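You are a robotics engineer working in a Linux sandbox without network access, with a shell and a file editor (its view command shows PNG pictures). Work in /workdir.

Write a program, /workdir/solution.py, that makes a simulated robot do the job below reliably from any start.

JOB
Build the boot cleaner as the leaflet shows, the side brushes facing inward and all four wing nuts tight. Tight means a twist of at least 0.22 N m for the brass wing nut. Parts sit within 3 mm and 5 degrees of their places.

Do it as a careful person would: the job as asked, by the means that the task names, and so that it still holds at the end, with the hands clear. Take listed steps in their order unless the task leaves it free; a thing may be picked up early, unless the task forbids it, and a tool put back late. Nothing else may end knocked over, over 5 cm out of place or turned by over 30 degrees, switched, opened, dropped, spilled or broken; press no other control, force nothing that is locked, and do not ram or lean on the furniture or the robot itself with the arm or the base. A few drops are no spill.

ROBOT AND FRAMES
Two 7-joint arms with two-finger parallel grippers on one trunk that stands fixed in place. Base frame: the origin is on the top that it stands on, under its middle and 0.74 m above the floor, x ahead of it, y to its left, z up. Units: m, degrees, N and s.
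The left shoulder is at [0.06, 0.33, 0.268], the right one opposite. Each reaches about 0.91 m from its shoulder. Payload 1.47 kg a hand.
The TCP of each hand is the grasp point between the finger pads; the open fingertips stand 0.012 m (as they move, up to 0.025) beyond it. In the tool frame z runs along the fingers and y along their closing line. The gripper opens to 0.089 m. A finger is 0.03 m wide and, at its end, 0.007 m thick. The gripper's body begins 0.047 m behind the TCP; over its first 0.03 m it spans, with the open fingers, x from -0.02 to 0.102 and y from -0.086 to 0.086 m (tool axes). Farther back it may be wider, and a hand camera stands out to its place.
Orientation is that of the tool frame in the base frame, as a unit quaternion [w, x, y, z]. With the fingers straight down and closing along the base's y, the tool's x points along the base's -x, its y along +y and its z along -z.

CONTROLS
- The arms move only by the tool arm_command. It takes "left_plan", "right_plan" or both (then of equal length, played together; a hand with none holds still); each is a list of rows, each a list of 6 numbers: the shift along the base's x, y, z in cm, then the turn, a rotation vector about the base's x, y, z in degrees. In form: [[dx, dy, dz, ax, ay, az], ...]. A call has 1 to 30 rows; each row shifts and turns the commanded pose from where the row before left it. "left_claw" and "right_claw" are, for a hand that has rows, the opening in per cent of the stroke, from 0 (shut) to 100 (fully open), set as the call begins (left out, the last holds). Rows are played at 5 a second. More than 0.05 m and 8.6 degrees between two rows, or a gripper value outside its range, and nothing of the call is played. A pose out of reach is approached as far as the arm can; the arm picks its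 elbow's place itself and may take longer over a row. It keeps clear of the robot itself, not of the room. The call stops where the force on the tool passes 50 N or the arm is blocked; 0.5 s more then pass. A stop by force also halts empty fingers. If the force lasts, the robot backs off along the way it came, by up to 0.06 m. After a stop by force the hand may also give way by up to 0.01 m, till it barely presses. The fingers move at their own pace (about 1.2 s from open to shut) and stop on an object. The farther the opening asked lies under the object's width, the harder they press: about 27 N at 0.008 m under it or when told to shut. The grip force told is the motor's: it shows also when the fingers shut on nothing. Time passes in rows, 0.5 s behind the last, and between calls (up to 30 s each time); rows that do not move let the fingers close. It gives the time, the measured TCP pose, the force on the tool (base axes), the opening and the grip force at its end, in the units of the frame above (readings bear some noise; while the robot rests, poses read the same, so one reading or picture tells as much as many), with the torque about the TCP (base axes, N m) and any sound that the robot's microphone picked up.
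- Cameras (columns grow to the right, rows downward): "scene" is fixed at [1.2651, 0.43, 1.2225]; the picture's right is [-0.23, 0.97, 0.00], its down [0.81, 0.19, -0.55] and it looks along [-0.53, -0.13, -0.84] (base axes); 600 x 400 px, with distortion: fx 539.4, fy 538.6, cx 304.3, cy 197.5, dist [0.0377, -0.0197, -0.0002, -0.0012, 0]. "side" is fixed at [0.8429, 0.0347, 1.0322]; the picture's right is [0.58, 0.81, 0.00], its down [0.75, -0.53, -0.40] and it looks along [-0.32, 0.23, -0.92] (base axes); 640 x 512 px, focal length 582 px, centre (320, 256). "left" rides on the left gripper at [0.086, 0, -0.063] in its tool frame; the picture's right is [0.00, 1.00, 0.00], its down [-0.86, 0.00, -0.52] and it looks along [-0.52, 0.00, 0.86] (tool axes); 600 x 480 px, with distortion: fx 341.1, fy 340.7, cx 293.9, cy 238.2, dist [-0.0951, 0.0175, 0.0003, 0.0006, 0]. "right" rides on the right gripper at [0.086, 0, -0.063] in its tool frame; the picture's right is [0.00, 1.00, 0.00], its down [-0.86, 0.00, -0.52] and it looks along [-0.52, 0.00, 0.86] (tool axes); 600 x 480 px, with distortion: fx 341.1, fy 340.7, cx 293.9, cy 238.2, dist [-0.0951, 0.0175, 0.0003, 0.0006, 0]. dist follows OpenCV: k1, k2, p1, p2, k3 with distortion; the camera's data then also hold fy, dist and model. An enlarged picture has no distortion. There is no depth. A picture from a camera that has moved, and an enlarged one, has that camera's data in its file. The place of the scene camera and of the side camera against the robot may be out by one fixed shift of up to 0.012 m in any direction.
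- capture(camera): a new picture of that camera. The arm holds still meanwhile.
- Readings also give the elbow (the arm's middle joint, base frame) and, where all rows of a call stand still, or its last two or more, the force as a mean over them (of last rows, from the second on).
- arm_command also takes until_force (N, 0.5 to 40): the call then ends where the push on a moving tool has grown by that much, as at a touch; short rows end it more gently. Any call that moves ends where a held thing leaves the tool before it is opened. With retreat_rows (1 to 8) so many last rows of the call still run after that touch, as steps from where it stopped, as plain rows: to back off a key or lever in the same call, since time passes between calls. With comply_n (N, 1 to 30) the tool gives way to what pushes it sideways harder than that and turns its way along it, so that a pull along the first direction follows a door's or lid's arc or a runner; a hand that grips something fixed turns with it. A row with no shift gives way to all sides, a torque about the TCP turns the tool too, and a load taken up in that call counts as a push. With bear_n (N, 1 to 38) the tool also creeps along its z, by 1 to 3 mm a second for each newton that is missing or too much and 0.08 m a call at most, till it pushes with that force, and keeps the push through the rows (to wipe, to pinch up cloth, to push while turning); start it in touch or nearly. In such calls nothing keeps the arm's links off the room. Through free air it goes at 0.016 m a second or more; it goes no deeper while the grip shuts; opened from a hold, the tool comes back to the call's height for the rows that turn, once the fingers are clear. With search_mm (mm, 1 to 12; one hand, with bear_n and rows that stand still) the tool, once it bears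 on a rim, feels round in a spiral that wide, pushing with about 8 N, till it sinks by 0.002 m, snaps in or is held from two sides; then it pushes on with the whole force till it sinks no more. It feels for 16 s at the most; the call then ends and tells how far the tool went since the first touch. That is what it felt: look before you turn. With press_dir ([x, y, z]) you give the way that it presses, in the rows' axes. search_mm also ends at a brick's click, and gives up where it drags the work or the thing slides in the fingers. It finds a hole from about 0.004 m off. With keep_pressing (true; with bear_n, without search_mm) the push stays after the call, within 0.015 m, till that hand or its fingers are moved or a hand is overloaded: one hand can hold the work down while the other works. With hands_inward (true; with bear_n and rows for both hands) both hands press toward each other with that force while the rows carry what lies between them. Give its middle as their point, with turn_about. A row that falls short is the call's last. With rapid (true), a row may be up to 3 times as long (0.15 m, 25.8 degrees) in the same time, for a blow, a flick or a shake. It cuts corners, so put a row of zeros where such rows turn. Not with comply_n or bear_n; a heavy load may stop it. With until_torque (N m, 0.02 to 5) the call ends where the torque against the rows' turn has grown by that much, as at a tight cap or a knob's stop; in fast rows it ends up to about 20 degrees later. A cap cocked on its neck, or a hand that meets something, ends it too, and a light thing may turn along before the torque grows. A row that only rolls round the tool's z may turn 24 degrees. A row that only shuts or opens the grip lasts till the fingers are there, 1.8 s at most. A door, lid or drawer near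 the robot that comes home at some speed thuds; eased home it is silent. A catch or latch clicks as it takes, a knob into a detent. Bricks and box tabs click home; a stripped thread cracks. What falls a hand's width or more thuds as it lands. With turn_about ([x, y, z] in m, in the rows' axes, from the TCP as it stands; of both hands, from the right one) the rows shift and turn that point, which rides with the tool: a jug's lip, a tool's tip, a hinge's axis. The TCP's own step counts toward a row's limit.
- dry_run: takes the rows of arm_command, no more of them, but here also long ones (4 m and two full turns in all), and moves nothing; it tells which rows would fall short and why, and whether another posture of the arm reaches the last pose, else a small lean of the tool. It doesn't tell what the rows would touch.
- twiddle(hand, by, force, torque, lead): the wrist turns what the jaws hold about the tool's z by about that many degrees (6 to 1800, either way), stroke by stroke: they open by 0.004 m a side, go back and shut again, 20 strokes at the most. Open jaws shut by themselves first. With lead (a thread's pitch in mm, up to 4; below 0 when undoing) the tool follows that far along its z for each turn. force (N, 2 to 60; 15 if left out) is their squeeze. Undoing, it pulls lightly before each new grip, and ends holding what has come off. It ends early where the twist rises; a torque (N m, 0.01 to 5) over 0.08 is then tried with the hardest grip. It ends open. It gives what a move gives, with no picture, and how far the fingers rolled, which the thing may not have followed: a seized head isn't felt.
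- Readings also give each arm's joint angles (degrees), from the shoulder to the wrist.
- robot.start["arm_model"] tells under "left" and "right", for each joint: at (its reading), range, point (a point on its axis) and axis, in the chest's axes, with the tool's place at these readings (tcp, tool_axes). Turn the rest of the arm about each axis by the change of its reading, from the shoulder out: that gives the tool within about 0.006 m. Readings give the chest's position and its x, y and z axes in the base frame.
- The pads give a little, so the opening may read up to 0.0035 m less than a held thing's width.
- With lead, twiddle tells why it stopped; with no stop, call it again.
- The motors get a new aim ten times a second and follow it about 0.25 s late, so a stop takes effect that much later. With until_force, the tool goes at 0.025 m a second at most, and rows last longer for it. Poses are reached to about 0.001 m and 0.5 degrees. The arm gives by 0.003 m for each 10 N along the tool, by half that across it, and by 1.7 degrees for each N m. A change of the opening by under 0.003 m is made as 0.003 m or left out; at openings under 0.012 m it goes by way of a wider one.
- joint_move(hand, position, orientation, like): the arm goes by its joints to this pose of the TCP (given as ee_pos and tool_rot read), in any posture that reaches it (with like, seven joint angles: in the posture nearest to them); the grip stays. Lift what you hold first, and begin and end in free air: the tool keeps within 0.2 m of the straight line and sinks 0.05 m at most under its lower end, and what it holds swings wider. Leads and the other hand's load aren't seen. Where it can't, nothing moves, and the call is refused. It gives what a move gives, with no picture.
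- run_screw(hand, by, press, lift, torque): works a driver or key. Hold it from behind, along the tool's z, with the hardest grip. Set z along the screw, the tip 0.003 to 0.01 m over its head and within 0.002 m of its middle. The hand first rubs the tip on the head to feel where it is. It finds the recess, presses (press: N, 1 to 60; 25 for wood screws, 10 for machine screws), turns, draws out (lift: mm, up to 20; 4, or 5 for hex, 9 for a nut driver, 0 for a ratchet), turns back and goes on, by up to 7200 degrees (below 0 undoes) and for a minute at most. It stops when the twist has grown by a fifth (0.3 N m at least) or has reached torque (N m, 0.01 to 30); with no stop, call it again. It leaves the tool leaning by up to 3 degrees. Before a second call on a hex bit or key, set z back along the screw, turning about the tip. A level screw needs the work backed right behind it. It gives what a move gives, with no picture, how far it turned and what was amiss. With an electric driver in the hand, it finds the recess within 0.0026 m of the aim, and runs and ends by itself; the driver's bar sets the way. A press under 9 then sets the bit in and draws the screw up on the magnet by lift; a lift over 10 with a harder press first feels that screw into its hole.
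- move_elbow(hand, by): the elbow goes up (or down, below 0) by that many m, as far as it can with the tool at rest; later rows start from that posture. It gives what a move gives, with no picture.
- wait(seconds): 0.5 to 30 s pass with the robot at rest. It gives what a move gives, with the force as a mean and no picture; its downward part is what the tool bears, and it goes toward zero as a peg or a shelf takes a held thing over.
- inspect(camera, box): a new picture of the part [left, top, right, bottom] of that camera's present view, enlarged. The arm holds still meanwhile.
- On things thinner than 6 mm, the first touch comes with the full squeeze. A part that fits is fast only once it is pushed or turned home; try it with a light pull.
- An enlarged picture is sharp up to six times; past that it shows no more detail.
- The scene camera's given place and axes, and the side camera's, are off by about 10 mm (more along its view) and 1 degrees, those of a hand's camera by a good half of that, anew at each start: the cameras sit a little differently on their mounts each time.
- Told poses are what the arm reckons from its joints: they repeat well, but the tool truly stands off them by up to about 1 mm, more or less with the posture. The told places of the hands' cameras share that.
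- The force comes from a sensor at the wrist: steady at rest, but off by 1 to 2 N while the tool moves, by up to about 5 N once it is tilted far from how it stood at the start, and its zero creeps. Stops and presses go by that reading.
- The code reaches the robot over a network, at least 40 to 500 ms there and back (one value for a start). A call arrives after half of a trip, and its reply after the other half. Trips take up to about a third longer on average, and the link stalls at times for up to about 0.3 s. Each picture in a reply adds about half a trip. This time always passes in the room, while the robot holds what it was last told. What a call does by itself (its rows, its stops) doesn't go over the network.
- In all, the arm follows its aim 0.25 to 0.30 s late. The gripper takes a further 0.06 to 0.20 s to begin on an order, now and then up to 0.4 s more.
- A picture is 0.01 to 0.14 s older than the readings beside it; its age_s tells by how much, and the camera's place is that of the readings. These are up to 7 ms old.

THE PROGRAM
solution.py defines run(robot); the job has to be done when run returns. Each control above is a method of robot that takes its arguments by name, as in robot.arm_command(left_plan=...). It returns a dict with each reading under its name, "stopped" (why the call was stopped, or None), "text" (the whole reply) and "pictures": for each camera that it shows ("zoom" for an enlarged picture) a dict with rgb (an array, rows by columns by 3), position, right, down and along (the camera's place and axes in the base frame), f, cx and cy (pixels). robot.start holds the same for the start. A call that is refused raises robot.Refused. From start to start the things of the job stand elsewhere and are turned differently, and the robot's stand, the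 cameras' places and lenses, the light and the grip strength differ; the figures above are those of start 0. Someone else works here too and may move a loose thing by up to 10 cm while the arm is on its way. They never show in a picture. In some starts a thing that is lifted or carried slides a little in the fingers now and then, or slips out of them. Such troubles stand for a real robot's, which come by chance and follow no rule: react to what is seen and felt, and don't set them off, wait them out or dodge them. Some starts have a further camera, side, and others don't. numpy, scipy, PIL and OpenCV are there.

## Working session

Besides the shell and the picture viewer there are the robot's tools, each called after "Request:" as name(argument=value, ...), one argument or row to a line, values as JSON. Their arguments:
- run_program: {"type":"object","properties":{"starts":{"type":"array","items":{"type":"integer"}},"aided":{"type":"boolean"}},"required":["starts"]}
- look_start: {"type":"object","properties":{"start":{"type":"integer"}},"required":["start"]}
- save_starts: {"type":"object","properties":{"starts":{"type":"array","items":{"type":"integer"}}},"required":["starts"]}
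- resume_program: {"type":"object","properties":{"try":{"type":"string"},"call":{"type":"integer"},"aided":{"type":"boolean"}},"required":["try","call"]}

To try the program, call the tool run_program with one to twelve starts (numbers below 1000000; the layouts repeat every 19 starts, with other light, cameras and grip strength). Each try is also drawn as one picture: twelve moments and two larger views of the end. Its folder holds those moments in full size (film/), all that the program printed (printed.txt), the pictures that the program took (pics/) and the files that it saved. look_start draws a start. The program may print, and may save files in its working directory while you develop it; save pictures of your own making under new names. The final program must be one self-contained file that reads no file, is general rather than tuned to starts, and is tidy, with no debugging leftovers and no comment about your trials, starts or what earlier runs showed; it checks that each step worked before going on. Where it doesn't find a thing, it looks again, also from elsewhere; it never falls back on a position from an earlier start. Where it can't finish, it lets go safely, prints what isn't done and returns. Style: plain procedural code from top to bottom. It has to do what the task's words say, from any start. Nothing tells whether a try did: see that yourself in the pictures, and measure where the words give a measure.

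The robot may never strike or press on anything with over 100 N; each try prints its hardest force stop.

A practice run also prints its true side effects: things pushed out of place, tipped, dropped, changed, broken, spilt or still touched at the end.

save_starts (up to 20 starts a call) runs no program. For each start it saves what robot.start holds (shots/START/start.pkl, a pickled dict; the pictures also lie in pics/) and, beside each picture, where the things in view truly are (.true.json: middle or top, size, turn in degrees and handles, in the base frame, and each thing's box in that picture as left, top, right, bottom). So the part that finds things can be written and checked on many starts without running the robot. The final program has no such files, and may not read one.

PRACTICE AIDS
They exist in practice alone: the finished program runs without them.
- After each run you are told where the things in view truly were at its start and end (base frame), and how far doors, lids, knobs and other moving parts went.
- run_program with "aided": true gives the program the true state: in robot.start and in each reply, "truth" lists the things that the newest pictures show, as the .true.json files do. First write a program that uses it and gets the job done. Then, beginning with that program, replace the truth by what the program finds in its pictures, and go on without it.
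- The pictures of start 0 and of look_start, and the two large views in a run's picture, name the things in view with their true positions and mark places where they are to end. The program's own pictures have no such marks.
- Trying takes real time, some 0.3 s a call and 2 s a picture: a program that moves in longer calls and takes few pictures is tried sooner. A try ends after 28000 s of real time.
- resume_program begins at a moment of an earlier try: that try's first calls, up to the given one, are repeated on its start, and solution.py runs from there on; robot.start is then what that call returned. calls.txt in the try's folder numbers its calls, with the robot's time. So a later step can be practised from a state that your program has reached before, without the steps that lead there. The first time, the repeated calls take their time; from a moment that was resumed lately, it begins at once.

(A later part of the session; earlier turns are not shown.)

```bash
cd /workdir && cat src/f_find.py src/g_plan.py
```

```text
# ---------------------------------------------------------------- finding parts by their colours

COLOURS = [None, "wood", "brown", "black", "green", "brass", "white", "dark", "steel"]
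WEIGHTS = np.float32([0, 0.15, 1, 1, 1, 1, 1, 2, 0])


def above(values, level, softness):
    return np.clip((values - level) / (2 * softness) + 0.5, 0, 1)


def wood_tone(picture):
    """The tone of the board beside the plate: all colours are judged against it."""
    spots = [[u, v, -0.008] for u in np.arange(-0.2, 0.201, 0.01) for v in np.arange(-0.18, -0.09, 0.01)]
    return np.median(sample(picture["tones"], project(picture, apply(S["plate"], spots))), 0)


def fill(image, pixels, value):
    cv2.fillConvexPoly(image, cv2.convexHull((pixels * 16).astype(np.int32)), value, shift=4)


def cover(picture, pieces, grow=0):
    """Mask of the pixels that convex pieces, each given by its corners, cover."""
    mask = np.zeros(picture["warmth"].shape, np.uint8)
    for corners in pieces:
        if apply(inverse(picture["pose"]), corners)[:, 2].max() > 0.01:
            fill(mask, project(picture, corners), 1)
    return cv2.dilate(mask, np.ones((2 * grow + 1,) * 2)) > 0


def corners_of(kind, pose):
    return [apply(pose, piece["corners"]) for piece in KINDS[kind]["solids"]]


def blurred(image, width):
    return cv2.GaussianBlur(image, (0, 0), width)


def morphed(image, how, size):
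    return cv2.morphologyEx(image, how, np.ones((int(size) | 1,) * 2))


def add_evidence(picture):
    """For each pixel and colour, how much speaks for it (above 0) or against it (below 0)."""
    tones = picture["tones"] - S["wood"]
    light, mm = tones[..., 1], picture["lens"][0, 0] / max(picture["pose"][2, 3] - 0.04, 0.1) / 1000
    red, yellow = blurred(tones[..., 0] - light, 0.8), blurred(light - tones[..., 2], 0.8)
    gold, glint = yellow - 1.2 * red, morphed(tones[..., 2], cv2.MORPH_TOPHAT, 30 * mm)
    rough = blurred(morphed(light, cv2.MORPH_CLOSE, 11) - morphed(light, cv2.MORPH_OPEN, 11), 2)
    bristly = above(rough, 0.12, 0.05) * above(-morphed(blurred(light, 1), cv2.MORPH_OPEN, 5), 0.7, 0.15)
    brown, black = bristly * above(red, 0.05, 0.03), bristly * above(-red, -0.05, 0.03) * above(-yellow, 0.03, 0.04)
    brass = above(gold, 0.16, 0.06) * above(red, -0.15, 0.05) * above(yellow, 0.12, 0.05)
    shine = above(morphed(light, cv2.MORPH_TOPHAT, 9 * mm), 0.25, 0.1) * morphed(brass, cv2.MORPH_CLOSE, 8 * mm)
    brass = np.maximum(brass, shine)
    white = above(-yellow, 0.08, 0.04) * above(light, -0.5, 0.15) * above(glint, 0.2, 0.1)
    white *= np.maximum(above(-gold, -0.02, 0.03), above(light, 0.05, 0.1))
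    wood = above(yellow, 0.08, 0.06) * (1 - brown) * (1 - brass)
    dark = above(morphed(light, cv2.MORPH_BLACKHAT, 12 * mm), 0.4, 0.2)
    green = above(yellow - red, 0.22, 0.07) * above(-red, 0.17, 0.05)
    none = 0.5 + 0 * light
    evidence = (2 * np.dstack([none, wood, brown, black, green, brass, white, dark, none]) - 1) * WEIGHTS
    fingers = [apply(picture["tool"], box[:3] + box[3:] * CUBE) for box in hand_boxes(picture["opening"])[:8]]
    picture["fingers"] = cover(picture, fingers, 2)
    evidence[picture["fingers"]] = 0
    picture["evidence"] = evidence
    return picture


def agreement(picture, kind, pose):
    """Summed evidence for the colours that a part would show there, and how much there could be at most."""
    model, eye = KINDS[kind], apply(inverse(pose), picture["pose"][:3, 3])
    pixels = project(picture, apply(pose, model["corners"]))
    low = np.maximum(pixels.min(0), 0).astype(int)
    high = np.minimum(pixels.max(0) + 2, picture["warmth"].shape[::-1]).astype(int)
    if np.any(high <= low):
        return 0.0, 0.0
    painted = np.zeros((high - low)[::-1], np.uint8)
    for piece in sorted(model["solids"], key=lambda piece: -np.linalg.norm(piece["box"][:3] - eye)):
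        layers = [(piece["colour"], piece["corners"])]
        if piece is model["solids"][0]:
            layers += [(colour, rim) for side, colour, rim in model["discs"] if side * (eye[2] - rim[0, 2]) > 0]
        for colour, corners in layers:
            fill(painted, project(picture, apply(pose, corners)) - low, COLOURS.index(colour))
    window = np.s_[low[1]:high[1], low[0]:high[0]]
    painted[picture["fingers"][window]] = 0
    found = np.take_along_axis(picture["evidence"][window], painted[..., None], 2).sum()
    return found, np.bincount(painted.ravel(), minlength=len(COLOURS)) @ WEIGHTS


def fit_colours(pictures, kind, pose, axes, steps, rounds=25):
    """Moves a part along the given axes, by about steps (mm, degrees), to where its colours agree best."""
    pivot, free = frame(middle_of(kind, pose), axes[:3, :3]), np.flatnonzero(steps)

    def placed(values):
        change = np.zeros(6)
        change[free] = values * np.array(steps)[free]
        return nudged(pivot, change) @ inverse(pivot) @ pose

    most = [agreement(picture, kind, pose)[1] + 30 for picture in pictures]
    best = minimize(lambda values: 0.004 * values @ values - np.mean(
        [agreement(picture, kind, placed(values))[0] / area for picture, area in zip(pictures, most)]),
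        np.zeros(len(free)), method="Nelder-Mead",
        options={"initial_simplex": np.eye(len(free) + 1, len(free), -1), "maxfev": rounds * len(free), "xatol": 0.02})
    return placed(best.x)


def clarity(picture, kind, pose):
    """From -1 to 1: how surely the picture shows the part there."""
    found, most = agreement(picture, kind, pose)
    return found / (most + 30)


def middle_of(kind, pose):
    corners = KINDS[kind]["corners"]
    return apply(pose, (corners.min(0) + corners.max(0)) / 2)


def ground_at(point):
    """Height of the bench, the board or the plate under a point."""
    u, v, _ = apply(inverse(S["plate"]), point)
    if abs(u) < PLATE_HALF[0] and abs(v) < PLATE_HALF[1]:
        return PLATE_Z
    return BOARD_Z * (BOARD[0] < u < BOARD[1] and BOARD[2] < v < BOARD[3])


def laid(kind, turn, place, ground):
    """The pose of a part so turned, with its middle over a place and its lowest point on the ground."""
    pose = frame((0, 0, 0), turn)
    return frame([*(place - middle_of(kind, pose))[:2], ground - apply(pose, KINDS[kind]["corners"])[:, 2].min()], turn)


def best_pose(picture, kind, pixel):
    """The resting pose in which a part with its mark at this pixel explains the picture best."""
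    model, trials = KINDS[kind], []
    marked = [piece["corners"] for piece in model["solids"] if piece["colour"] == model["mark"]]
    for rest in model["rests"]:
        standing = kind == "sleeve" and not any(rest)
        mark = UP * 0.05 if standing else np.vstack(marked or model["corners"]).mean(0)
        group = []
        for yaw in range(0, 1 if standing else 360, 10):
            pose = laid(kind, spin(UP * yaw) @ spin(rest), np.zeros(3), 0)
            height = apply(pose, mark)[2]
            place = on_plane(picture, pixel, height + ground_at(on_plane(picture, pixel, height + BOARD_Z)))
            pose = frame(place - apply(pose, mark)) @ pose
            group.append((agreement(picture, kind, pose)[0], yaw, pose))
        _, first, pose = max(group, key=lambda trial: trial[0])
        trials += [pose] + [trial[2] for trial in group if trial[1] == (first + 180) % 360]
    size = np.ptp(model["corners"], axis=0).max()
    trials = [fit_colours([picture], kind, pose, pose_axes(pose), [60 * size, 60 * size, 0, 0, 0, 5], 15) for pose in trials]
    return max(trials, key=lambda pose: agreement(picture, kind, pose)[0])


def pose_axes(pose):
    return np.eye(4)


def on_bench(point):
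    u, v, _ = apply(inverse(S["plate"]), point)
    return abs(u) < 0.5 and -0.25 < v < (0.145 if abs(u) < 0.27 else 0.22)


def parts_in(picture, kind, fitted):
    """The poses of all loose parts of a kind that the picture shows."""
    picture = dict(picture, evidence=picture["evidence"].copy())
    taken = [corners for other, pose in [("plate", S["plate"]), *fitted]
             for corners in corners_of(other, pose)[other == "plate":]]
    channel, found = COLOURS.index(KINDS[kind]["mark"]), []
    picture["evidence"][cover(picture, taken, 3)] = -0.3
    marks = picture["evidence"][..., channel] > 0
    if kind == "sleeve":
        marks = cv2.morphologyEx(marks.astype(np.uint8), cv2.MORPH_CLOSE, np.ones((11, 11))) > 0
    scale = picture["lens"][0, 0] / picture["pose"][2, 3] / 1000
    least = {"sleeve": 150, "wing nut": 120}.get(kind, 1200) * scale ** 2
    for _ in range(12):
        marks = cv2.morphologyEx(marks.astype(np.uint8), cv2.MORPH_OPEN, np.ones((3, 3))) > 0
        _, labels, stats, centres = cv2.connectedComponentsWithStats(marks.astype(np.uint8))
        blobs = [k for k in np.argsort(-stats[1:, 4]) + 1
                 if stats[k, 4] > least and on_bench(on_plane(picture, centres[k], 0.03))]
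        if not blobs:
            break
        blob = labels == blobs[0]
        pose = best_pose(picture, kind, centres[blobs[0]])
        if clarity(picture, kind, pose) > 0.3:
            found.append(pose)
            blob = cover(picture, corners_of(kind, pose), 2)
            picture["evidence"][blob] = -0.3
        marks &= ~blob
    return found


# ---------------------------------------------------------------- where the arm can go

def arm_at(angles):
    """Points and directions of the joint axes, and the tool's pose, at these joint angles."""
    arm, pose, points, axes = S["arm"], S["chest"], [], []
    for point, axis, turn in zip(arm["point"], arm["axis"], angles - arm["at"]):
        points.append(apply(pose, point))
        axes.append(pose[:3, :3] @ axis)
        rotation = spin(axis * turn)
        pose = pose @ frame(point - rotation @ point, rotation)
    return np.array(points), np.array(axes), pose @ frame(arm["tcp"], arm["tool_axes"].T)


def reachable(pose):
    """Whether the arm gets there with its elbow up, away from its limits and with its wrist clear."""
    wrist, moving = wrap(swing_and_yaw(pose)[1] - azimuth(pose)), [0, 1, 3, 4, 5, 6]
    angles = np.array([-azimuth(pose), 10, 0, 95, 0, 75, wrist])
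    for _ in range(16):
        points, axes, now = arm_at(angles)
        error = np.r_[pose[:3, 3] - now[:3, 3], 0.3 * np.radians(spin_of(pose @ inverse(now)))]
        if np.linalg.norm(error) < 0.001:
            links = np.vstack([np.linspace(points[3], points[4], 9), points[6], apply(pose, -0.245 * UP)])
            skin = (links[:, None] + 0.05 * BALL).reshape(-1, 3)
            return (np.all(np.abs([angles[4], angles[6], wrist]) < [140, 160, 160]) and 42 < angles[3] < 170
                    and 18 < angles[5] < 165 and clearance(skin, S["wide heights"]) > 0)
        slopes = np.c_[np.cross(axes, now[:3, 3] - points), 0.3 * axes][moving]
        step = np.degrees(np.linalg.solve(slopes @ slopes.T + 1e-4 * np.eye(6), slopes @ error))
        angles[moving] += step * min(1, 25 / np.abs(step).max())
    return False


def cells(points):
    """Columns and rows in the height maps, which lie along the plate's axes with a cell to the millimetre."""
    return apply(inverse(S["plate"]), points)[..., :2] * 1000 + 700


def read_map(chart, points):
    columns, rows = np.clip(cells(points).round().astype(int), 0, 1399).T
    return chart[rows, columns]


def clearance(points, heights):
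    return (points[:, 2] - read_map(heights, points)).min()


def map_heights():
    """Charts how high things stand, and how much free board there is round each place."""
    heights = np.zeros((1400, 1400), np.float32)
    pieces = [apply(S["plate"], piece["corners"]) for piece in FURNITURE]
    pieces += [RING * radius + [x, y, 0.2] for x, y, radius in ((0, 0, 0.045), (*S["shoulder"][:2], 0.075))]
    for kind, pose in [("plate", S["plate"])] + S["fitted"] + [(part["kind"], part["pose"]) for part in S["loose"]]:
        pieces += corners_of(kind, pose)
    for corners in sorted(pieces, key=lambda corners: corners[:, 2].max()):
        fill(heights, cells(corners), float(corners[:, 2].max()))
    leaflet = np.s_[830:1100, 450:970]
    heights[leaflet] = np.maximum(heights[leaflet], np.minimum(np.arange(270)[:, None] * 0.002, 0.29))
    S["heights"], S["wide heights"] = morphed(heights, cv2.MORPH_DILATE, 3), morphed(heights, cv2.MORPH_DILATE, 17)
    S["room"] = cv2.distanceTransform((np.abs(heights - BOARD_Z) < 0.002).astype(np.uint8), cv2.DIST_L2, 3) / 1000


@functools.lru_cache(None)
def hand_cloud(millimetres):
    """Points that fill the hand at an opening."""
    return np.vstack([box[:3] + list(itertools.product(*[np.linspace(-half, half, int(half / 0.004) + 2) for half in box[3:]]))
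                      for box in hand_boxes(millimetres / 1000)])


def hand_gap(pose, width):
    return clearance(apply(pose, hand_cloud(round(1000 * width))), S["heights"])


def reach_of(pose):
    return np.hypot(*(pose[:2, 3] - S["shoulder"][:2]))


def aloft(pose, held=None):
    """The pose lifted till the hand and what it holds pass over the studs; drawn in a little if far out."""
    points = hand_cloud(50)
    if held:
        points = np.vstack([points, apply(held["pose"], KINDS[held["kind"]]["corners"])])
    inward = toward(azimuth(pose)) * np.clip(reach_of(pose) - 0.68, 0, 0.03)
    return frame(UP * (0.158 - apply(pose, points)[:, 2].min()) - inward) @ pose


def workable(pose, held=None):
    return reachable(pose) and reachable(aloft(pose, held))


# ---------------------------------------------------------------- choosing grips and places

def tilt_of(pose):
    return 180 - lean_of(pose)


def seat_for(held):
    """The seat and the tool pose that put a held part in its place, or None if this grip won't do."""
    kind, best = held["kind"], None
    if not held["proper"]:
        return None
    for number, seat in enumerate(S["seats"]):
        for turn in HANDLING[kind]["turns"]:
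            goal = seat @ flat((0, 0, 0), turn) @ inverse(held["pose"])
            if kind == "wing nut":
                if tilt_of(goal) > 10 or np.linalg.norm(held["pose"][:3, 3] - UP * 0.033) > 0.009:
                    return None
                goal = frame((0, 0, 0), fingers_down(azimuth(seat) + 90))
                goal[:3, 3] = seat[:3, 3] - apply(goal, held["pose"][:3, 3])
                return {"cost": 0, "seat": seat, "tool": goal, "drop": 0}
            drop = max(0, 0.001 - hand_gap(goal, held["width"] + 0.007))
            cost = 300 * drop + 10 * number + abs(wrap(swing_and_yaw(goal)[1] - azimuth(goal))) / 100
            if (tilt_of(goal) < 62 and drop <= HANDLING[kind]["drop"] and (not best or cost < best["cost"])
                    and workable(raised(goal, drop), held)):
                best = {"cost": cost, "seat": seat, "tool": raised(goal, drop), "drop": drop}
    return best


def righted(held):
    """How to turn a held part so that it lands upright when let go; None if the hand is in the way."""
    kind = held["kind"]
    swing = swing_and_yaw(inverse(held["pose"]))[0]
    tilt = np.linalg.norm(swing)
    for lean in np.minimum(HANDLING[kind]["lean"] * np.array([0, 0.5, 1]), tilt):
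        turn = spin(-swing * lean / (tilt + 1e-9))
        hand = laid(kind, turn, np.zeros(3), 0) @ inverse(held["pose"])
        if (tilt - lean < (70 if lean == HANDLING[kind]["lean"] else 45)
                and apply(hand, hand_cloud(round(1000 * held["width"]) + 14))[:, 2].min() > 0):
            return turn
    return None


def free_place(held, turn, drop):
    """A tool pose that sets a held part, so turned, on a free and handy part of the board."""
    kind = held["kind"]
    spots = apply(S["plate"], [[u, v, 0] for u in np.arange(-0.36, 0.37, 0.02) for v in np.arange(-0.16, 0.09, 0.02)])
    reach = np.hypot(*(spots - S["shoulder"])[:, :2].T)
    merit = (np.minimum(read_map(S["room"], spots), 0.055) - 0.3 * np.maximum(np.abs(reach - 0.53) - 0.1, 0)
             - 0.02 * np.linalg.norm(spots - tool()[:3, 3], axis=1))
    outline = np.vstack([piece["edges"][::3, :3] for piece in KINDS[kind]["solids"]])
    lying_nut = kind == "wing nut" and lean_of(turn) > 45
    for spot in spots[np.argsort(-merit)[:60]]:
        parts = [laid(kind, spin(UP * yaw) @ turn, spot, BOARD_Z) for yaw in range(0, 360, 15)]
        facing = [heading(part[:3, 2]) if lying_nut else swing_and_yaw(part @ inverse(held["pose"]))[1] for part in parts]
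        for number in np.argsort(np.abs(wrap(np.array(facing) - azimuth(parts[0])))):
            part = parts[number]
            if read_map(S["room"], apply(part, outline)).min() > 0.014:
                goal = part @ inverse(held["pose"])
                lift = max(0, -hand_gap(goal, held["width"] + 0.014))
                if lift <= drop and workable(raised(goal, lift), held):
                    return raised(goal, lift), raised(part, lift)
    return None


def grip_choices(kind, pose):
    """Ways of holding the hand to a part, the plainest first: cost, yaw, pitch, roll, shift, askew."""
    lying = lean_of(pose) > 45
    if kind == "wing nut":
        yaws = [(heading(pose[:3, 1]) + 90 + turn, 90 - abs(turn % 180 - 90)) for turn in range(0, 360, 15)]
    elif kind == "sleeve" and not lying:
        yaws = [(heading(S["plate"][:3, 0]) + turn, 0) for turn in range(0, 360, 15)]
    else:
        yaws = [(heading(pose[:3, 2 * (kind == "sleeve")]) + turn, 0) for turn in (0, 180)]
    rolls = (0,) if kind in ("sleeve", "wing nut") else (0, 8, -8, 14, -14, 17, -17, 23, -23)
    choices = itertools.product(yaws, (0, 15, -15, 30, -30, 45), rolls, HANDLING[kind]["shifts"])
    return sorted((abs(pitch) / 4 + abs(roll) + abs(shift) / 3 + min(askew, 105 - askew) / 3 * (askew > 0)
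                   + (wrap(yaw - azimuth(pose)) / 80) ** 2, yaw, pitch, roll, shift / 1000, askew > 0)
                  for (yaw, askew), pitch, roll, shift in choices)


def grip_on(kind, pose, yaw, pitch, roll, shift, askew):
    """The grip with the hand so turned and as deep as there is room for; None if it would not hold."""
    handling, model = HANDLING[kind], KINDS[kind]
    turn = spin(toward(yaw) * roll) @ fingers_down(yaw, pitch)
    points = apply(pose, np.vstack([piece["edges"][:, :3] for piece in model["solids"]]))
    across = points @ turn[:, 1]
    width, upright = np.ptp(across), lean_of(pose) < 45
    if width > 0.07:
        return None
    spot = middle_of(kind, pose) if askew or roll else apply(pose, np.array(handling["point"]) / 1000)
    spot = spot + toward(yaw) * shift
    tips = apply(frame((0, 0, 0), turn), [[x, y, 0] for x in (-0.015, 0.015) for y in (-width / 2, width / 2)])
    depth = handling["depth"] / 1000 if upright and not (askew or roll) else 0.016
    hand = frame(spot + turn[:, 2] * ((depth + tips[:, 2].min()) / -turn[2, 2] - tip_length(width)), turn)
    hand[:3, 3] += turn[:, 1] * ((across.min() + across.max()) / 2 - hand[:3, 3] @ turn[:, 1])
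    options = []
    for extra, spare in ((0, 0.014), (3, 0.008)):
        gap = hand_gap(hand, width + spare) - tip_length(width) + tip_length(width + spare)
        options.append((extra + 1500 * max(0, 0.0012 - gap), max(0, 0.0012 - gap), spare))
    cost, lift, spare = min(options)
    hand = raised(hand, lift)
    local = apply(inverse(hand), points)
    padded = local[(np.abs(local[:, 0]) < 0.0125) & (local[:, 2] < tip_length(width) - 0.0025), 1]
    if len(padded) < 4 or max(padded.min() - local[:, 1].min(), local[:, 1].max() - padded.max()) > 0.001 + abs(roll) / 4000:
        return None
    hand = hand @ frame(Y * (padded.min() + padded.max()) / 2)
    return {"kind": kind, "cost": cost, "tool": hand, "pose": inverse(hand) @ pose, "width": np.ptp(padded),
            "opening": width + spare, "proper": not (askew or roll), "lay": pose[:3, :3]}


def choose_grip(kind, pose):
    """The best grip: one that leads straight to the seat, else one that rights the part, else one that fetches it."""
    map_heights()
    best, least = None, 400
    floor = 60 * (kind == "wing nut" and lean_of(pose) > 45)
    for cost, *choice in grip_choices(kind, pose):
        if cost + floor >= least:
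            break
        held = grip_on(kind, pose, *choice)
        if not held or cost + held["cost"] + (floor if held["proper"] else 150) >= least or not workable(held["tool"]):
            continue
        plan = seat_for(held)
        rights = held["proper"] and lean_of(pose) > 45 and righted(held) is not None
        cost += held["cost"] + (plan["cost"] % 10 if plan else 60 if rights else 150)
        if cost < least:
            best, least = held, cost
    return best
```

```bash
cd /workdir && cat solution.py | sed -n 150,260p; echo ------; cat dev/data.py dev/lay.py; echo -----; cat tmp/collect.py tmp/t_cal.py tmp/t8.py tmp/t12.py; ls runs; ls runs/* | head -60
```

```text
def tool(hand="left"):
    w, x, y, z = S["reply"][hand + "_tool_rot"]
    return frame(S["reply"][hand + "_ee_pos"], Rotation.from_quat([x, y, z, w]).as_matrix())


def opening():
    return S["reply"]["left_opening"]


def claw(width):
    return float(np.clip(100 * width / STROKE, 0, 100))


def azimuth(pose):
    return heading(pose[:3, 3] - S["shoulder"])


def between(start, goal, fractions, wrist=0.0):
    """Poses on the way; the yaw goes the way round that the last joint allows."""
    swing0, yaw0 = swing_and_yaw(start)
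    swing1, yaw1 = swing_and_yaw(goal)
    yaw0 = azimuth(start) + wrist + wrap(yaw0 - azimuth(start) - wrist)
    yaw1 = yaw0 + wrap(yaw1 - yaw0)
    if abs(yaw1 - yaw0) > 15:
        yaw1 = azimuth(goal) + wrap(yaw1 - azimuth(goal))
    return [frame(start[:3, 3] + t * (goal[:3, 3] - start[:3, 3]),
                  spin(swing0 + t * (swing1 - swing0)) @ fingers_down(yaw0 + t * (yaw1 - yaw0)))
            for t in fractions]


def rows_through(poses):
    return [np.r_[100 * (b[:3, 3] - a[:3, 3]), spin_of(b @ inverse(a))].tolist()
            for a, b in zip(poses, poses[1:])]


def glide(goal, width=None, gently=False, **options):
    """Moves the tool straight to a pose; tells whether nothing stopped it."""
    start, wrist = tool(), S["reply"]["left_joint angles"][6]
    probe = np.array(rows_through(between(start, goal, np.linspace(0, 1, 13), wrist)))
    count = max(np.linalg.norm(probe[:, :3], axis=1).max() / 4.5, np.linalg.norm(probe[:, 3:], axis=1).max() / 8.2) * 12
    steps = np.ones(int(count) + 1)
    if gently:
        steps = np.r_[0.15, 0.3, 0.5, 0.75, steps, 0.5]
    rows = rows_through(between(start, goal, np.r_[0, np.cumsum(steps)] / steps.sum(), wrist))
    if width is not None:
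        options["left_claw"] = claw(width)
    for first in range(0, len(rows), 30):
        if call("arm_command", left_plan=rows[first:first + 30], **options)["stopped"]:
            return False
    return True


def grip(width):
    call("arm_command", left_plan=[[0.0] * 6], left_claw=claw(width))


def raise_elbow():
    if abs(S["reply"]["left_joint angles"][2]) > 15:
        try:
            call("move_elbow", hand="left", by=0.2)
        except S["robot"].Refused:
            pass


def park_right_arm():
    shift = (np.array([0.35, -0.28, 0.36]) - tool("right")[:3, 3]) * 100
    count = int(np.linalg.norm(shift) / 4.5) + 1
    call("arm_command", right_plan=[[*(shift / count).tolist(), 0.0, 0.0, 0.0]] * count)

STROKE=0.0888; PLATE_Z=0.017; PLATE_HALF=np.array([0.135,0.0785,0.004])
def snap(tag):
    import pickle
    r=call("capture",camera="left"); p=r["pictures"]["left"]; p["pose"]=camera_pose(p)
    S["log"].append(dict(tag=tag,pic={k:v for k,v in p.items() if k!='rgb'},png=cv2.imencode('.png',p['rgb'][:,:,::-1])[1].tobytes(),tool=tool(),opening=opening(),truth=r.get("truth"),q=S["reply"]["left_joint angles"]))
    for t in r.get("truth",[]): S["T"][(t['name'],round(t['centre'][0],2),round(t['centre'][1],2))]=t
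    return p
def run(robot):
    import pickle
    S.update(robot=robot,reply=robot.start,shoulder=np.array([0.06,0.33,0.268]),log=[],T={})
    p=robot.start["pictures"]["scene"]; p["pose"]=camera_pose(p); P=spot_plate(p)
    if P[0,0]<0: P=P@flat((0,0,0),180)
    park_right_arm(); glide(at_height(tool(),0.38))
    y=heading(P[:,0])
    def view(u,v,z,yaw,tilt,tag):
        glide(frame([*apply(P,[u,v,0])[:2],z],fingers_down(y+yaw,tilt))); raise_elbow(); return snap(tag)
    glide(frame([*apply(P,[0,-0.03,0])[:2],0.36],fingers_down(y+90)))
    Q=spot_plate(snap('first'))
    if Q is not None: P=Q if Q[0,0]>0 else Q@flat((0,0,0),180)
    else: print('NO PLATE')
    y=heading(P[:,0]); S['log'].append(dict(tag='plate',P=P))
    view(0,0,0.2,90,0,'cal'); view(0,0,0.2,0,0,'cal'); view(0,0,0.19,-90,0,'cal')
    view(0.26,-0.04,0.3,-90,20,'survey'); view(0,-0.04,0.3,-90,20,'survey'); view(-0.27,-0.04,0.3,-90,20,'survey')
    seen=[]
    for t in sorted(S['T'].values(),key=lambda t:t['centre'][0]+t['centre'][1]):
        c=np.array(t['centre']); n=t['name']
        if 'base' in n or any(np.linalg.norm(c-s)<0.02 for s,_ in seen) or sum(m==n for _,m in seen)>=(4 if 'nut' in n else 2 if 'sole' not in n else 1): continue
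        seen.append((c,n)); a=heading(c-S['shoulder']); r=np.hypot(*(c-S['shoulder'])[:2])
        yaw=t['yaw']-90
        if abs(wrap(yaw-a))>(130 if 'nut' in n else 90): yaw+=180
        R=fingers_down(yaw)
        if r>0.7: R=fingers_down(a,25)
        T=frame([c[0],c[1],0.12],R); glide(at_height(tool(),0.2)); glide(at_height(T,0.2),width=0.06); raise_elbow()
        uv=apply(inverse(P),c)
        if abs(uv[0])>0.26 or abs(wrap(yaw-y+90))<60: glide(T)
        snap(n)
    pickle.dump(S['log'],open('log.pkl','wb'))
------
import pickle,glob,cv2,numpy as np
def logs(pat='01[45]_start*'):
    for f in sorted(glob.glob(f'/workdir/runs/{pat}/log.pkl')):
        L=pickle.load(open(f,'rb'))
        for e in L:
            if 'png' in e: e['pic']['rgb']=cv2.imdecode(np.frombuffer(e.pop('png'),np.uint8),1)[:,:,::-1].copy()
        yield f.split('/')[-2],L
def montage(ims,n,out,size=(600,480)):
    ims=[cv2.resize(i,size,interpolation=cv2.INTER_AREA) for i in ims]
    while len(ims)%n: ims.append(0*ims[0])
    cv2.imwrite(out,np.vstack([np.hstack(ims[i:i+n]) for i in range(0,len(ims),n)])[:,:,::-1])
def source(parts='abcdef'):
    import glob
    return ''.join(open(f).read() for f in sorted(glob.glob('/workdir/src/*.py')) if f.split('/')[-1][0] in parts)
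def mkpic(g,e):
    R=g['Rotation'].from_matrix(e['tool'][:3,:3]).as_quat()
    g['S']['reply']={'left_ee_pos':e['tool'][:3,3],'left_tool_rot':[R[3],*R[:3]],'left_opening':e['opening']}
    p=g['prepared'](e['pic']); p['rgb']=np.clip(np.exp(p['tones'])-15,0,255).astype(np.uint8); p['tag']=e['tag']; p['truth']=e.get('truth'); return p
def overlay(g,p,items,im=None,col=(255,0,0),others=()):
    im=p['rgb'].copy() if im is None else im
    for kind,pose in items:
        E=g['visible_edges'](p,kind,pose,others)
        for q in g['project'](p,g['apply'](pose,E[:,:3])): cv2.circle(im,(int(q[0]*16),int(q[1]*16)),8,col,-1,cv2.LINE_AA,4)
    return im
def truth_pose(g,t):
    flat,frame,spin=g['flat'],g['frame'],g['spin']; n=t['name']; c=np.array(t['centre']); y=t['yaw']
    if n=='sole brush': return n,flat(c,y-90)@frame((0,0,-0.021))
    if n=='side brush': return n,flat(c,y-90)@frame((0,-0.014,-0.02))
    if n=='top rail': return n,flat(c,y-90)@frame((0,0,-0.0045))
    if n=='spacer sleeve': return 'sleeve',flat(c,0)@frame((0,0,0),spin([0,t['tilt'],0]))@frame((0,0,-0.025))
    if t['tilt']<45: return 'wing nut',flat(c,y-90)@frame((0,0,-0.0106))
    return 'wing nut',flat(c,y-90)@frame((0,0,0),spin([0,90,0]))@frame((0,0,-0.0106))
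def evim(p):
    e=p['evidence']; im=np.zeros(e.shape[:2]+(3,))
    for c,col in zip(range(1,8),[(120,90,40),(200,80,0),(60,60,255),(0,255,0),(255,255,0),(255,255,255),(0,0,0)]):
        im+=np.clip(e[...,c:c+1]/np.abs(e[...,c]).max(),0,1)*col
    im[p['fingers']]=(70,0,70); return np.clip(im,0,255).astype(np.uint8)
import json,glob,numpy as np
def layout(s):
    T={}
    for f in glob.glob(f'/workdir/shots/{s}/pics/*.true.json'):
        for t in json.load(open(f))['things']: T[(t['name'],tuple(t['centre']))]=t
    T=list(T.values()); r=[t for t in T if t['name']=='top rail']
    d=np.array(r[0]['centre'][:2])-r[1]['centre'][:2]; d*=np.sign(d[0]); a=np.arctan2(d[1],d[0])
    u=np.array([np.cos(a),np.sin(a)]); v=np.array([-u[1],u[0]])
    c=np.mean([t['centre'][:2] for t in r],0)-0.0145*v
    return T,c,np.degrees(a),u,v
if __name__=='__main__':
  for s in range(19):
    T,c,a,u,v=layout(s); o=f'{s} c({c[0]:.3f},{c[1]:.3f}) a{a:.0f}'
    for nm,k in(('brass wing nut','N'),('spacer sleeve','S'),('sole brush','B'),('side brush','D'),('top rail','R')):
        o+=' '+k
        for t in sorted([t for t in T if t['name']==nm],key=lambda t:t['centre'][0]+t['centre'][1]):
            p=np.array(t['centre'][:2])-c; U,V=p@u*1e3,p@v*1e3; r=np.hypot(t['centre'][0]-.06,t['centre'][1]-.33); y=(t['yaw']-a+180)%360-180
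            if k=='N': o+=f"({U:.0f},{V:.0f},z{t['centre'][2]*1e3:.0f},y{y:.0f},t{t['tilt']},r{r*100:.0f})"
            elif k=='S': o+=f"({U:.0f},{V:.0f})"+(f"t{t['tilt']}" if t['tilt'] else '')
            elif abs(V-14)>4 or abs((y+90)%180-90)>2 or t['tilt']: o+=f"({U:.0f},{V:.0f},y{y:.0f})"+(f"t{t['tilt']}" if t['tilt'] else '')
            elif k=='D': o+=f"[{U:.0f},y{y:.0f}]"
    print(o)
-----

STROKE=0.0888; PLATE_Z=0.017; PLATE_HALF=np.array([0.135,0.0785,0.004])
def snap(tag):
    import pickle
    r=call("capture",camera="left"); p=r["pictures"]["left"]; p["pose"]=camera_pose(p)
    S["log"].append(dict(tag=tag,pic={k:v for k,v in p.items() if k!='rgb'},png=cv2.imencode('.png',p['rgb'][:,:,::-1])[1].tobytes(),tool=tool(),opening=opening(),truth=r.get("truth"),q=S["reply"]["left_joint angles"]))
    for t in r.get("truth",[]): S["T"][(t['name'],round(t['centre'][0],2),round(t['centre'][1],2))]=t
    return p
def run(robot):
    import pickle
    S.update(robot=robot,reply=robot.start,shoulder=np.array([0.06,0.33,0.268]),log=[],T={})
    p=robot.start["pictures"]["scene"]; p["pose"]=camera_pose(p); P=spot_plate(p)
    if P[0,0]<0: P=P@flat((0,0,0),180)
    park_right_arm(); glide(at_height(tool(),0.38))
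    y=heading(P[:,0])
    def view(u,v,z,yaw,tilt,tag):
        glide(frame([*apply(P,[u,v,0])[:2],z],fingers_down(y+yaw,tilt))); raise_elbow(); return snap(tag)
    glide(frame([*apply(P,[0,-0.03,0])[:2],0.36],fingers_down(y+90)))
    Q=spot_plate(snap('first'))
    if Q is not None: P=Q if Q[0,0]>0 else Q@flat((0,0,0),180)
    else: print('NO PLATE')
    y=heading(P[:,0]); S['log'].append(dict(tag='plate',P=P))
    view(0,0,0.2,90,0,'cal'); view(0,0,0.2,0,0,'cal'); view(0,0,0.19,-90,0,'cal')
    view(0.26,-0.04,0.3,-90,20,'survey'); view(0,-0.04,0.3,-90,20,'survey'); view(-0.27,-0.04,0.3,-90,20,'survey')
    seen=[]
    for t in sorted(S['T'].values(),key=lambda t:t['centre'][0]+t['centre'][1]):
        c=np.array(t['centre']); n=t['name']
        if 'base' in n or any(np.linalg.norm(c-s)<0.02 for s,_ in seen) or sum(m==n for _,m in seen)>=(4 if 'nut' in n else 2 if 'sole' not in n else 1): continue
        seen.append((c,n)); a=heading(c-S['shoulder']); r=np.hypot(*(c-S['shoulder'])[:2])
        yaw=t['yaw']-90
        if abs(wrap(yaw-a))>(130 if 'nut' in n else 90): yaw+=180
        R=fingers_down(yaw)
        if r>0.7: R=fingers_down(a,25)
        T=frame([c[0],c[1],0.12],R); glide(at_height(tool(),0.2)); glide(at_height(T,0.2),width=0.06); raise_elbow()
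        uv=apply(inverse(P),c)
        if abs(uv[0])>0.26 or abs(wrap(yaw-y+90))<60: glide(T)
        snap(n)
    pickle.dump(S['log'],open('log.pkl','wb'))
import sys,time; sys.path.insert(0,'/workdir/dev')
from data import *
exec(source()); g=globals(); np.set_printoptions(precision=2,suppress=True,linewidth=200)
out={}; ims=[]
for n,L in logs():
    S['mount']=np.zeros(6); P=[e for e in L if e['tag']=='plate'][0]['P']
    pics=[mkpic(g,e) for e in L if e['tag'] in('first','cal','survey')]; t=time.time()
    Q,sh=fit_edges(pics,'plate',P,P,[30,30,1,0,0,3],[25,14,8,4,3,2,2,1.5,1,1,0.7],mount_give=[10,10,10,1.5,1.5,1.5])
    T={(t['name'],tuple(t['centre'])):t for e in L if e.get('truth') for t in e['truth']}
    c=np.mean([k[1] for k in T if k[0]=='top rail'],0)-0.0145*toward(135)
    per=[]
    for p in pics:
        q,s=fit_edges([p],'plate',Q,Q,[5,5,0,0,0,1],[1.5,1,.7]); per.append(np.linalg.norm(q[:2,3]-Q[:2,3])*1e3)
    print(n,S['mount'],((Q[:3,3]-[*c[:2],0.017])*1e3),round(heading(Q[:,0]),2),round(sh,2),np.array(per).round(1),round(time.time()-t,1))
    out[n]=(S['mount'],Q); ims.append(overlay(g,pics[1+len(ims)%3],[('plate',Q)]))
pickle.dump(out,open('/workdir/tmp/cal.pkl','wb')); montage([ims[i] for i in(0,4,5,7)],2,'/workdir/tmp/a.png',(900,720))
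import sys,time; sys.path.insert(0,'/workdir/dev')
from data import *
exec(source()); g=globals(); np.set_printoptions(precision=1,suppress=True,linewidth=200)
cal=pickle.load(open('tmp/cal.pkl','rb')); ims=[]; St={}
def yawerr(kind,a,b):
    if kind=='sleeve': return 0
    if kind=='wing nut' and lean_of(b)>45: return wrap(heading(a[:3,2])-heading(b[:3,2]))
    e=wrap(heading(a[:3,1])-heading(b[:3,1])); return e if kind=='side brush' else (e+90)%180-90
for n,L in logs(*sys.argv[1:]):
    S['mount'],S['plate']=cal[n]; pics=[mkpic(g,e) for e in L if 'pic' in e]; S['wood']=wood_tone(pics[5]); t0=time.time()
    for ip,p in enumerate(pics[4:7]):
        add_evidence(p); T=[truth_pose(g,t) for t in p['truth']]; bad=False; items=[]
        for kind in list(KINDS)[:5]:
            F=parts_in(p,kind,[]); items+=[(kind,f) for f in F]; TT=[q for k,q in T if k==kind]
            near=lambda q: abs((middle_of(kind,q)-p['pose'][:3,3])@S['plate'][:3,0])<0.17
            for f in F:
                d=[np.linalg.norm(middle_of(kind,f)-middle_of(kind,q)) for q in TT]
                if not near(f): continue
                if not d or min(d)>0.02: print(n,ip,'FALSE',kind,apply(inverse(S['plate']),middle_of(kind,f))*1e3,round(clarity(p,kind,f),2)); bad=True; continue
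                q=TT[np.argmin(d)]; e=(middle_of(kind,f)-middle_of(kind,q))*1e3; r=[*e,yawerr(kind,f,q),lean_of(f)-lean_of(q),clarity(p,kind,f)*100]
                St.setdefault(kind,[]).append(r)
                if abs(r[3])>15 or abs(r[4])>30: print(n,ip,'TURN',kind,np.array(r)); bad=True
            for q in TT:
                if near(q) and not any(np.linalg.norm(middle_of(kind,f)-middle_of(kind,q))<0.02 for f in F): print(n,ip,'MISS',kind,apply(inverse(S['plate']),middle_of(kind,q))*1e3,round(clarity(p,kind,q),2)); bad=True
        if bad: ims.append(overlay(g,p,items))
print(time.time()-t0)
for k,v in St.items(): v=np.array(v); print(k,len(v),'mean',v.mean(0),'std',v.std(0),'max',np.abs(v).max(0),'min clar',v[:,5].min())
if ims: montage(ims[:6],3,'tmp/a.png')
import sys,time; sys.path.insert(0,'/workdir/dev')
from data import *
from lay import layout
exec(source('abcdefg')); g=globals(); np.set_printoptions(precision=2,suppress=True,linewidth=200)
st=pickle.load(open('shots/0/start.pkl','rb'))
S.update(arm={k:np.array(v,float) for k,v in st['arm_model']['left'].items()},chest=frame(st['chest position'],np.array(st['chest axes']).T),shoulder=np.array([.06,.33,.268]),reply=st)
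def desc(h):
    R=h['tool']; roll=np.degrees(np.arcsin(R[2,1])); pitch=np.degrees(np.arcsin(R[2,0])); return f"p{pitch:.0f}"+(f"r{roll:.0f}" if abs(roll)>1 else '')
for s in map(int,sys.argv[1:] or range(19)):
    T,c,a,u,v=layout(s); S['plate']=flat([*c,PLATE_Z],a); S['fitted']=[]; t0=time.time(); o=f'{s}'
    S['loose']=[dict(zip(('kind','pose'),truth_pose(g,t))) for t in T]
    for kind,seats in STEPS.items():
        S['seats']=[S['plate']@flat(np.array(x[:3])/1000,x[3]) for x in seats]; o+=' |'
        for it in range(14):
            P=sorted([p for p in S['loose'] if p['kind']==kind],key=lambda p:np.linalg.norm(p['pose'][:3,3]-S['plate'][:3,3]))
            if not P: break
            for p in P:
                h=choose_grip(kind,p['pose'])
                if h: break
                o+=' X'
            if not h: o+=' STUCK'; S['loose']=[q for q in S['loose'] if q['kind']!=kind]; break
            S['loose']=[q for q in S['loose'] if q is not p]; map_heights(); pl=seat_for(h); d=desc(h).replace('p-0','p0'); d='' if d=='p0' else d
            if pl: S['seats']=[x for x in S['seats'] if x is not pl['seat']]; S['fitted'].append((kind,pl['seat'])); o+=f" D{d}"+(f"/{pl['drop']*1e3:.0f}" if pl['drop']>0.0005 else ''); continue
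            r=righted(h) if h['proper'] else None; f=free_place(h,r,0.002) if r is not None else None
            if f: o+=f" R{d}>{tilt_of(f[0]):.0f}"; S['loose'].append(dict(kind=kind,pose=laid(kind,spin(UP*heading(f[1][:3,1]))@spin(UP*-90),f[1][:3,3],BOARD_Z))); continue
            f=free_place(h,h['lay'],0.01)
            if not f: o+=' NOPLACE'; break
            o+=f" F{d}"; S['loose'].append(dict(kind=kind,pose=laid(kind,f[1][:3,:3],middle_of(kind,f[1]),BOARD_Z)))
    print(o,round(time.time()-t0))
002_start2
003_start2
004_start2
005_start2
006_start2
007_start2
008_start2
009_start2
010_start2
011_start2
012_start2
013_start2
014_start20
014_start21
014_start22
014_start23
015_start24
015_start26
015_start27
015_start30
015_start32
015_start33
015_start34
015_start35
015_start36
015_start37
runs/002_start2:
calls.txt
film
film.png
pics
printed.txt
solution.py

runs/003_start2:
calls.txt
film
film.png
pics
printed.txt
solution.py

runs/004_start2:
calls.txt
film
film.png
pics
printed.txt
solution.py

runs/005_start2:
calls.txt
film
film.png
pics
printed.txt
solution.py

runs/006_start2:
calls.txt
film
film.png
pics
printed.txt
solution.py

runs/007_start2:
calls.txt
film
film.png
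pics
printed.txt
solution.py

runs/008_start2:
calls.txt
film
film.png
pics
printed.txt
solution.py

runs/009_start2:
calls.txt
film
film.png
```

```bash
cd /workdir && cat dev/base.py; cat dev/m4.py; cat dev/m3.py
```

```text
import numpy as np, cv2, pickle, time
from scipy.spatial.transform import Rotation as Rot
from scipy.optimize import least_squares
S={}
UP=np.array([0,0,1.])
def rotv(v): return cv2.Rodrigues(np.array(v,float))[0]
def vec_of(R): return Rot.from_matrix(R).as_rotvec()
def quat_mat(q): return Rot.from_quat([q[1],q[2],q[3],q[0]]).as_matrix()
def down(yaw,tilt=0.0):
    a=np.radians(yaw); x=np.array([np.cos(a),np.sin(a),0]); y=np.cross(-UP,x)
    return np.column_stack([x,y,-UP])@rotv([0,np.radians(tilt),0])
def split(R):
    ax=np.cross(-UP,R[:,2]); s=np.linalg.norm(ax); sw=ax/max(s,1e-9)*np.arctan2(s,-R[2,2])
    x=rotv(-sw)@R[:,0]; return sw,np.degrees(np.arctan2(x[1],x[0]))
def wrap(a): return (a+180)%360-180
def fk(q,h='left'):
    m=S['robot'].start['arm_model'][h] if 'model' not in S else S['model'][h]
    R=np.eye(3); t=np.array(S['r']['chest position']); pts=[]; axs=[]
    for p,a,d in zip(np.array(m['point']),np.array(m['axis']),np.radians(q-np.array(m['at']))):
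        pts.append(R@p+t); axs.append(R@a); Q=rotv(a/np.linalg.norm(a)*d); t=t+R@(p-Q@p); R=R@Q
    p=R@m['tcp']+t; pts=np.array(pts); axs=np.array(axs)
    return p,R@np.array(m['tool_axes']).T,np.vstack([np.cross(axs,p-pts).T,axs.T]),pts
def note(r):
    if 'left_ee_pos' in r: S['r']=r
    return r
def pose(h='left'): return np.array(S['r'][h+'_ee_pos']),quat_mat(S['r'][h+'_tool_rot'])
def az(p,h='left'): return np.degrees(np.arctan2(p[1]-(0.33 if h=='left' else -0.33),p[0]-0.06))
def go(p,R,h='left',claw=None,step=0.045,turn=8.3,**kw):
    p0,R0=S.get(h) or pose(h); p=np.array(p,float)
    s0,y0=split(R0); s1,y1=split(R)
    q7=S['r'][h+'_joint angles'][6]
    y0=az(p0,h)+q7+wrap(y0-az(p0,h)-q7) if h=='left' else y0
    y1=az(p,h)+wrap(y1-az(p,h)) if h=='left' else y0+wrap(y1-y0)
    n=max(1,int(np.ceil(max(np.linalg.norm(p-p0)/step,(abs(y1-y0)+np.degrees(np.linalg.norm(s1-s0)))/turn))))
    rows=[]; Rp=R0
    for k in range(1,n+1):
        Rk=rotv(s0+(s1-s0)*k/n)@down(y0+(y1-y0)*k/n)
        rows.append([float(v) for v in np.r_[(p-p0)*100/n,np.degrees(vec_of(Rk@Rp.T))]]); Rp=Rk
    S[h]=(p,R)
    for k in range(0,n,30):
        a={h+'_plan':rows[k:k+30]}
        if claw is not None: a[h+'_claw']=float(claw)
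        r=note(S['robot'].arm_command(**a,**kw))
        if r['stopped']: print('stopped',r['stopped']); S[h]=pose(h); break
    return r
def show(t):
    r=S['r']; p,R=pose(); print(t,r['time_s'],p,r['left_joint angles'],'F',r['left_ft_force'],'M',r['left_moment'],r['left_opening'],r['left_gripper_force'])
def proj0(pic,P):
    d=P-pic['position']; x=np.array([d@pic['right'],d@pic['down'],d@pic['along']]); x=x[:2]/x[2]; r2=x@x
    if 'dist' in pic: x=x*(1+pic['dist'][0]*r2+pic['dist'][1]*r2*r2)
    return x*pic['f']+[pic['cx'],pic['cy']]
def zoom(cam,pic,P,b):
    H,W=pic['rgb'].shape[:2]; c=np.clip(proj0(pic,np.array(P)),[b,b*H/W],[W-b,H-b*H/W])
    return S['robot'].inspect(camera=cam,box=[float(v) for v in(c[0]-b,c[1]-b*H/W,c[0]+b,c[1]+b*H/W)])
def B(u,v,z): 
    a=np.radians(45.1); return np.array([0.5313+u*np.cos(a)-v*np.sin(a),0.3472+u*np.sin(a)+v*np.cos(a),z])
def tip(w): return 0.012+np.sqrt(0.055**2-(0.035465-(0.0888-w)/2)**2)-0.042039
def pct(w): return float(np.clip(w/0.0888*100,0,100))
def grip(w):
    return note(S['robot'].arm_command(left_plan=[[0]*6],left_claw=pct(w)))
def elbow():
    t=S['r']['time_s']
    try: r=note(S['robot'].move_elbow(hand='left',by=0.2)); print('  elbow',round(r['time_s']-t,1),r['stopped'],r['left_joint angles'],(pose()[0]-S['left'][0]).round(4), [l for l in r['text'].split('\n') if ':' not in l])
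    except S['robot'].Refused as e: print('  elbow refused',e)
def extra(r): 
    for l in r['text'].split('\n'):
        if not l.startswith(('left_','right_','time_s','chest','left joints','right joints')): print('   >',l[:300])
def snap(): return S['robot'].capture(camera='left')['pictures']['left']
def settle(p,R,n=3):
    log=[]
    for i in range(n+1):
        e=p-pose()[0]; log.append((e*1e3).round(1).tolist())
        if np.linalg.norm(e[:2])<0.0004 or i==n: break
        go(S['left'][0]+e*[0.7,0.7,0],R)
    print('   settle',log)
def pick(P,R,w,wo,zsafe=0.17):
    p0,R0=S['left']; go([p0[0],p0[1],max(p0[2],zsafe)],R0)
    p=np.array(P)-R[:,2]*tip(w)
    go([p[0],p[1],zsafe],R,claw=pct(wo)); elbow(); go(p+[0,0,0.05],R); snap()
    r=go(p,R,until_force=6); show('at'); extra(r); r=grip(w-0.009); show('grip'); extra(r)
    r=go(p+[0,0,0.05],R,step=0.008); show('lifted'); extra(r); snap()
    r=go([p[0],p[1],zsafe+0.02],R)
def put(P,R,w,wo,h,zsafe=0.19):
    p=np.array(P)-R[:,2]*tip(w)
    go([p[0],p[1],zsafe],R); elbow(); go(p+[0,0,h+0.004],R); settle(p,R); show('above'); snap()
    for k in range(3):
        q=S['left'][0]; r=go([q[0],q[1],p[2]-0.004],R,until_force=10); show('down'); print('  rest',(pose()[0]-p).round(4))
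        if pose()[0][2]-p[2]<0.002: break
    grip(wo); show('open'); p=S['left'][0]; r=go([p[0],p[1],zsafe],R); extra(r)
from tools import *
Z=np.zeros(6)
def tri(obs):
    A=np.zeros((3,3)); b=np.zeros(3)
    for pic,px in obs:
        c,d=ray(pic,Z,px); d=d[0]/np.linalg.norm(d[0]); M=np.eye(3)-np.outer(d,d); A+=M; b+=M@c
    p=np.linalg.solve(A,b); return p.round(3),((p[:2]-[.5313,.3472])@np.array([[.7071,-.7071],[.7071,.7071]])).round(3)
a=load('/workdir/runs/005_start2/pics/113_side.png'); b=load('/workdir/runs/005_start2/pics/111_scene.png')
for n,p,q in(('TL',(452,2),(767,64)),('TR',(927,67),(1012,222)),('BR',(851,350),(884,421)),('board fl',(243,668),(386,330)),('board fr',(1106,673),(885,718)),('board br',(1073,369),(1036,532)),('rag',(1240,500),(1100,680)),('stud',(803,390),(806,375))):
    print(n,tri([(a,np.array(p)/2),(b,np.array(q)/2)]))
ims=[]
for s in range(19):
    d=pickle.load(open(f'/workdir/shots/{s}/start.pkl','rb')); T=json.load(open(f'/workdir/shots/{s}/pics/000_scene.true.json'))['things']+json.load(open(f'/workdir/shots/{s}/pics/000_side.true.json'))['things']
    r=np.unique(np.array([t['centre'] for t in T if t['name']=='top rail']),axis=0); c=r.mean(0)[:2]+np.array([.0106,-.0106])
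    u,v=np.meshgrid(np.arange(-.65,.65,.003),np.arange(.4,-.35,-.003))
    P=np.stack([c[0]+(u-v)*.7071,c[1]+(u+v)*.7071,0*u+.005],-1); pic=d['pictures']['scene']; q=proj(pic,Z,P).astype('f4')
    im=cv2.remap(pic['rgb'][:,:,::-1],q[...,0],q[...,1],cv2.INTER_LINEAR); cv2.putText(im,str(s),(5,20),0,.7,(0,0,255),2)
    for vv in(.1,.2,-.2,-.3): cv2.line(im,(0,int((.4-vv)/.003)),(500,int((.4-vv)/.003)),(0,0,255),1)
    for uu in(-.2,.2,.5): cv2.line(im,(int((uu+.65)/.003),0),(int((uu+.65)/.003),300),(0,0,255),1)
    ims.append(im)
ims.append(0*im); cv2.imwrite('/workdir/tmp/a.png',np.vstack([np.hstack(ims[i:i+4]) for i in range(0,20,4)]))
from tools import *
m=pickle.load(open('/workdir/tmp/x1.pkl','rb'))[:6]; m[2]+=0.001
P='/workdir/runs/005_start2/pics/'
L=lambda k:load(P+f'{k:03d}_zoom.png')
def uv(p): return ((p[:,:2]-[.5313,.3472])@np.array([[.7071,-.7071],[.7071,.7071]])*1000).round(1)
def tri(obs):
    A=np.zeros((3,3)); b=np.zeros(3)
    for pic,px in obs:
        c,d=ray(pic,m,px); d=d[0]/np.linalg.norm(d[0]); M=np.eye(3)-np.outer(d,d); A+=M; b+=M@c
    p=np.linalg.solve(A,b); return uv(p[None])[0],round(p[2]*1000,1)
a,b,c=L(74),L(82),L(91)
print('sole hole',tri([(a,(412,81)),(b,(41,91)),(c,(181,247))]))
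print('side hole',tri([(b,(266,143)),(c,(391,311))]),tri([(b,(269,383)),(c,(372,432))]))
print('rail hole',tri([(b,(408,130)),(c,(512,267))]),tri([(b,(392,354)),(c,(469,391))]))
print('sole top',uv(onplane(a,m,[(202,51),(286,51),(211,435),(284,435),(232,81),(254,81),(243,81)],0.027)))
print('sole bristle',uv(onplane(a,m,[(200,105),(275,105),(205,415),(280,415)],0.051)))
print('side top',uv(onplane(b,m,[(232,72),(301,72),(241,434),(298,434),(252,143),(280,143)],0.049)))
print('side bristle',uv(onplane(b,m,[(152,92),(176,410)],0.042)))
print('rail top',uv(onplane(b,m,[(380,65),(444,66),(363,401),(416,402),(395,130),(421,130)],0.025)))
print('riser',uv(onplane(b,m,[(342,126),(342,146),(336,322),(336,340)],0.016)))
s=L(100); print('sleeve',uv(onplane(s,m,[(178,291),(399,291),(233,291),(343,291),(242,291),(334,291)],0.059)))
d=L(93)
for nm,px in (('side corner top l',(264,391)),('top r',(459,390)),('bot l',(245,171)),('bot r',(420,170)),('br top',(252,400)),('br bot',(243,246)),('br tip top',(36,380)),('br tip bot',(38,232))):
    cc,dd=ray(d,m,px); dd=dd[0]; v=np.array([-.7071,.7071,0]); 
    for vv in(-0.0605,) if 'br' not in nm[:2] else (-0.053,):
        t=(vv-(cc-[.5313,.3472,0])@v)/(dd@v); p=cc+t*dd; print(nm,uv(p[None]),round(p[2]*1000,1))
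P='/workdir/runs/003_start2/pics/'
n=L(48); pts=onplane(n,m,[(206,370),(349,374),(215,273),(355,281),(209,345),(130,307),(117,215),(125,190),(150,180),(175,183),(190,200),(216,272),(350,353),(432,329),(460,225),(453,208),(420,201),(395,206),(352,278)],0.0175)
o=(pts[0]+pts[1])/2; ex=(pts[1]-pts[0]); ex/=np.linalg.norm(ex); ez=np.cross([0,0,1],ex); print(((pts-o)@np.c_[ex,ez]*1000).round(1).tolist())
# board corners and leaflet from side/left pictures
p=load('/workdir/runs/005_start2/pics/113_side.png'); 
im=cv2.resize(p['rgb'][:,:,::-1],None,fx=2,fy=2); cv2.imwrite('/workdir/tmp/a.png',im[:720])
```

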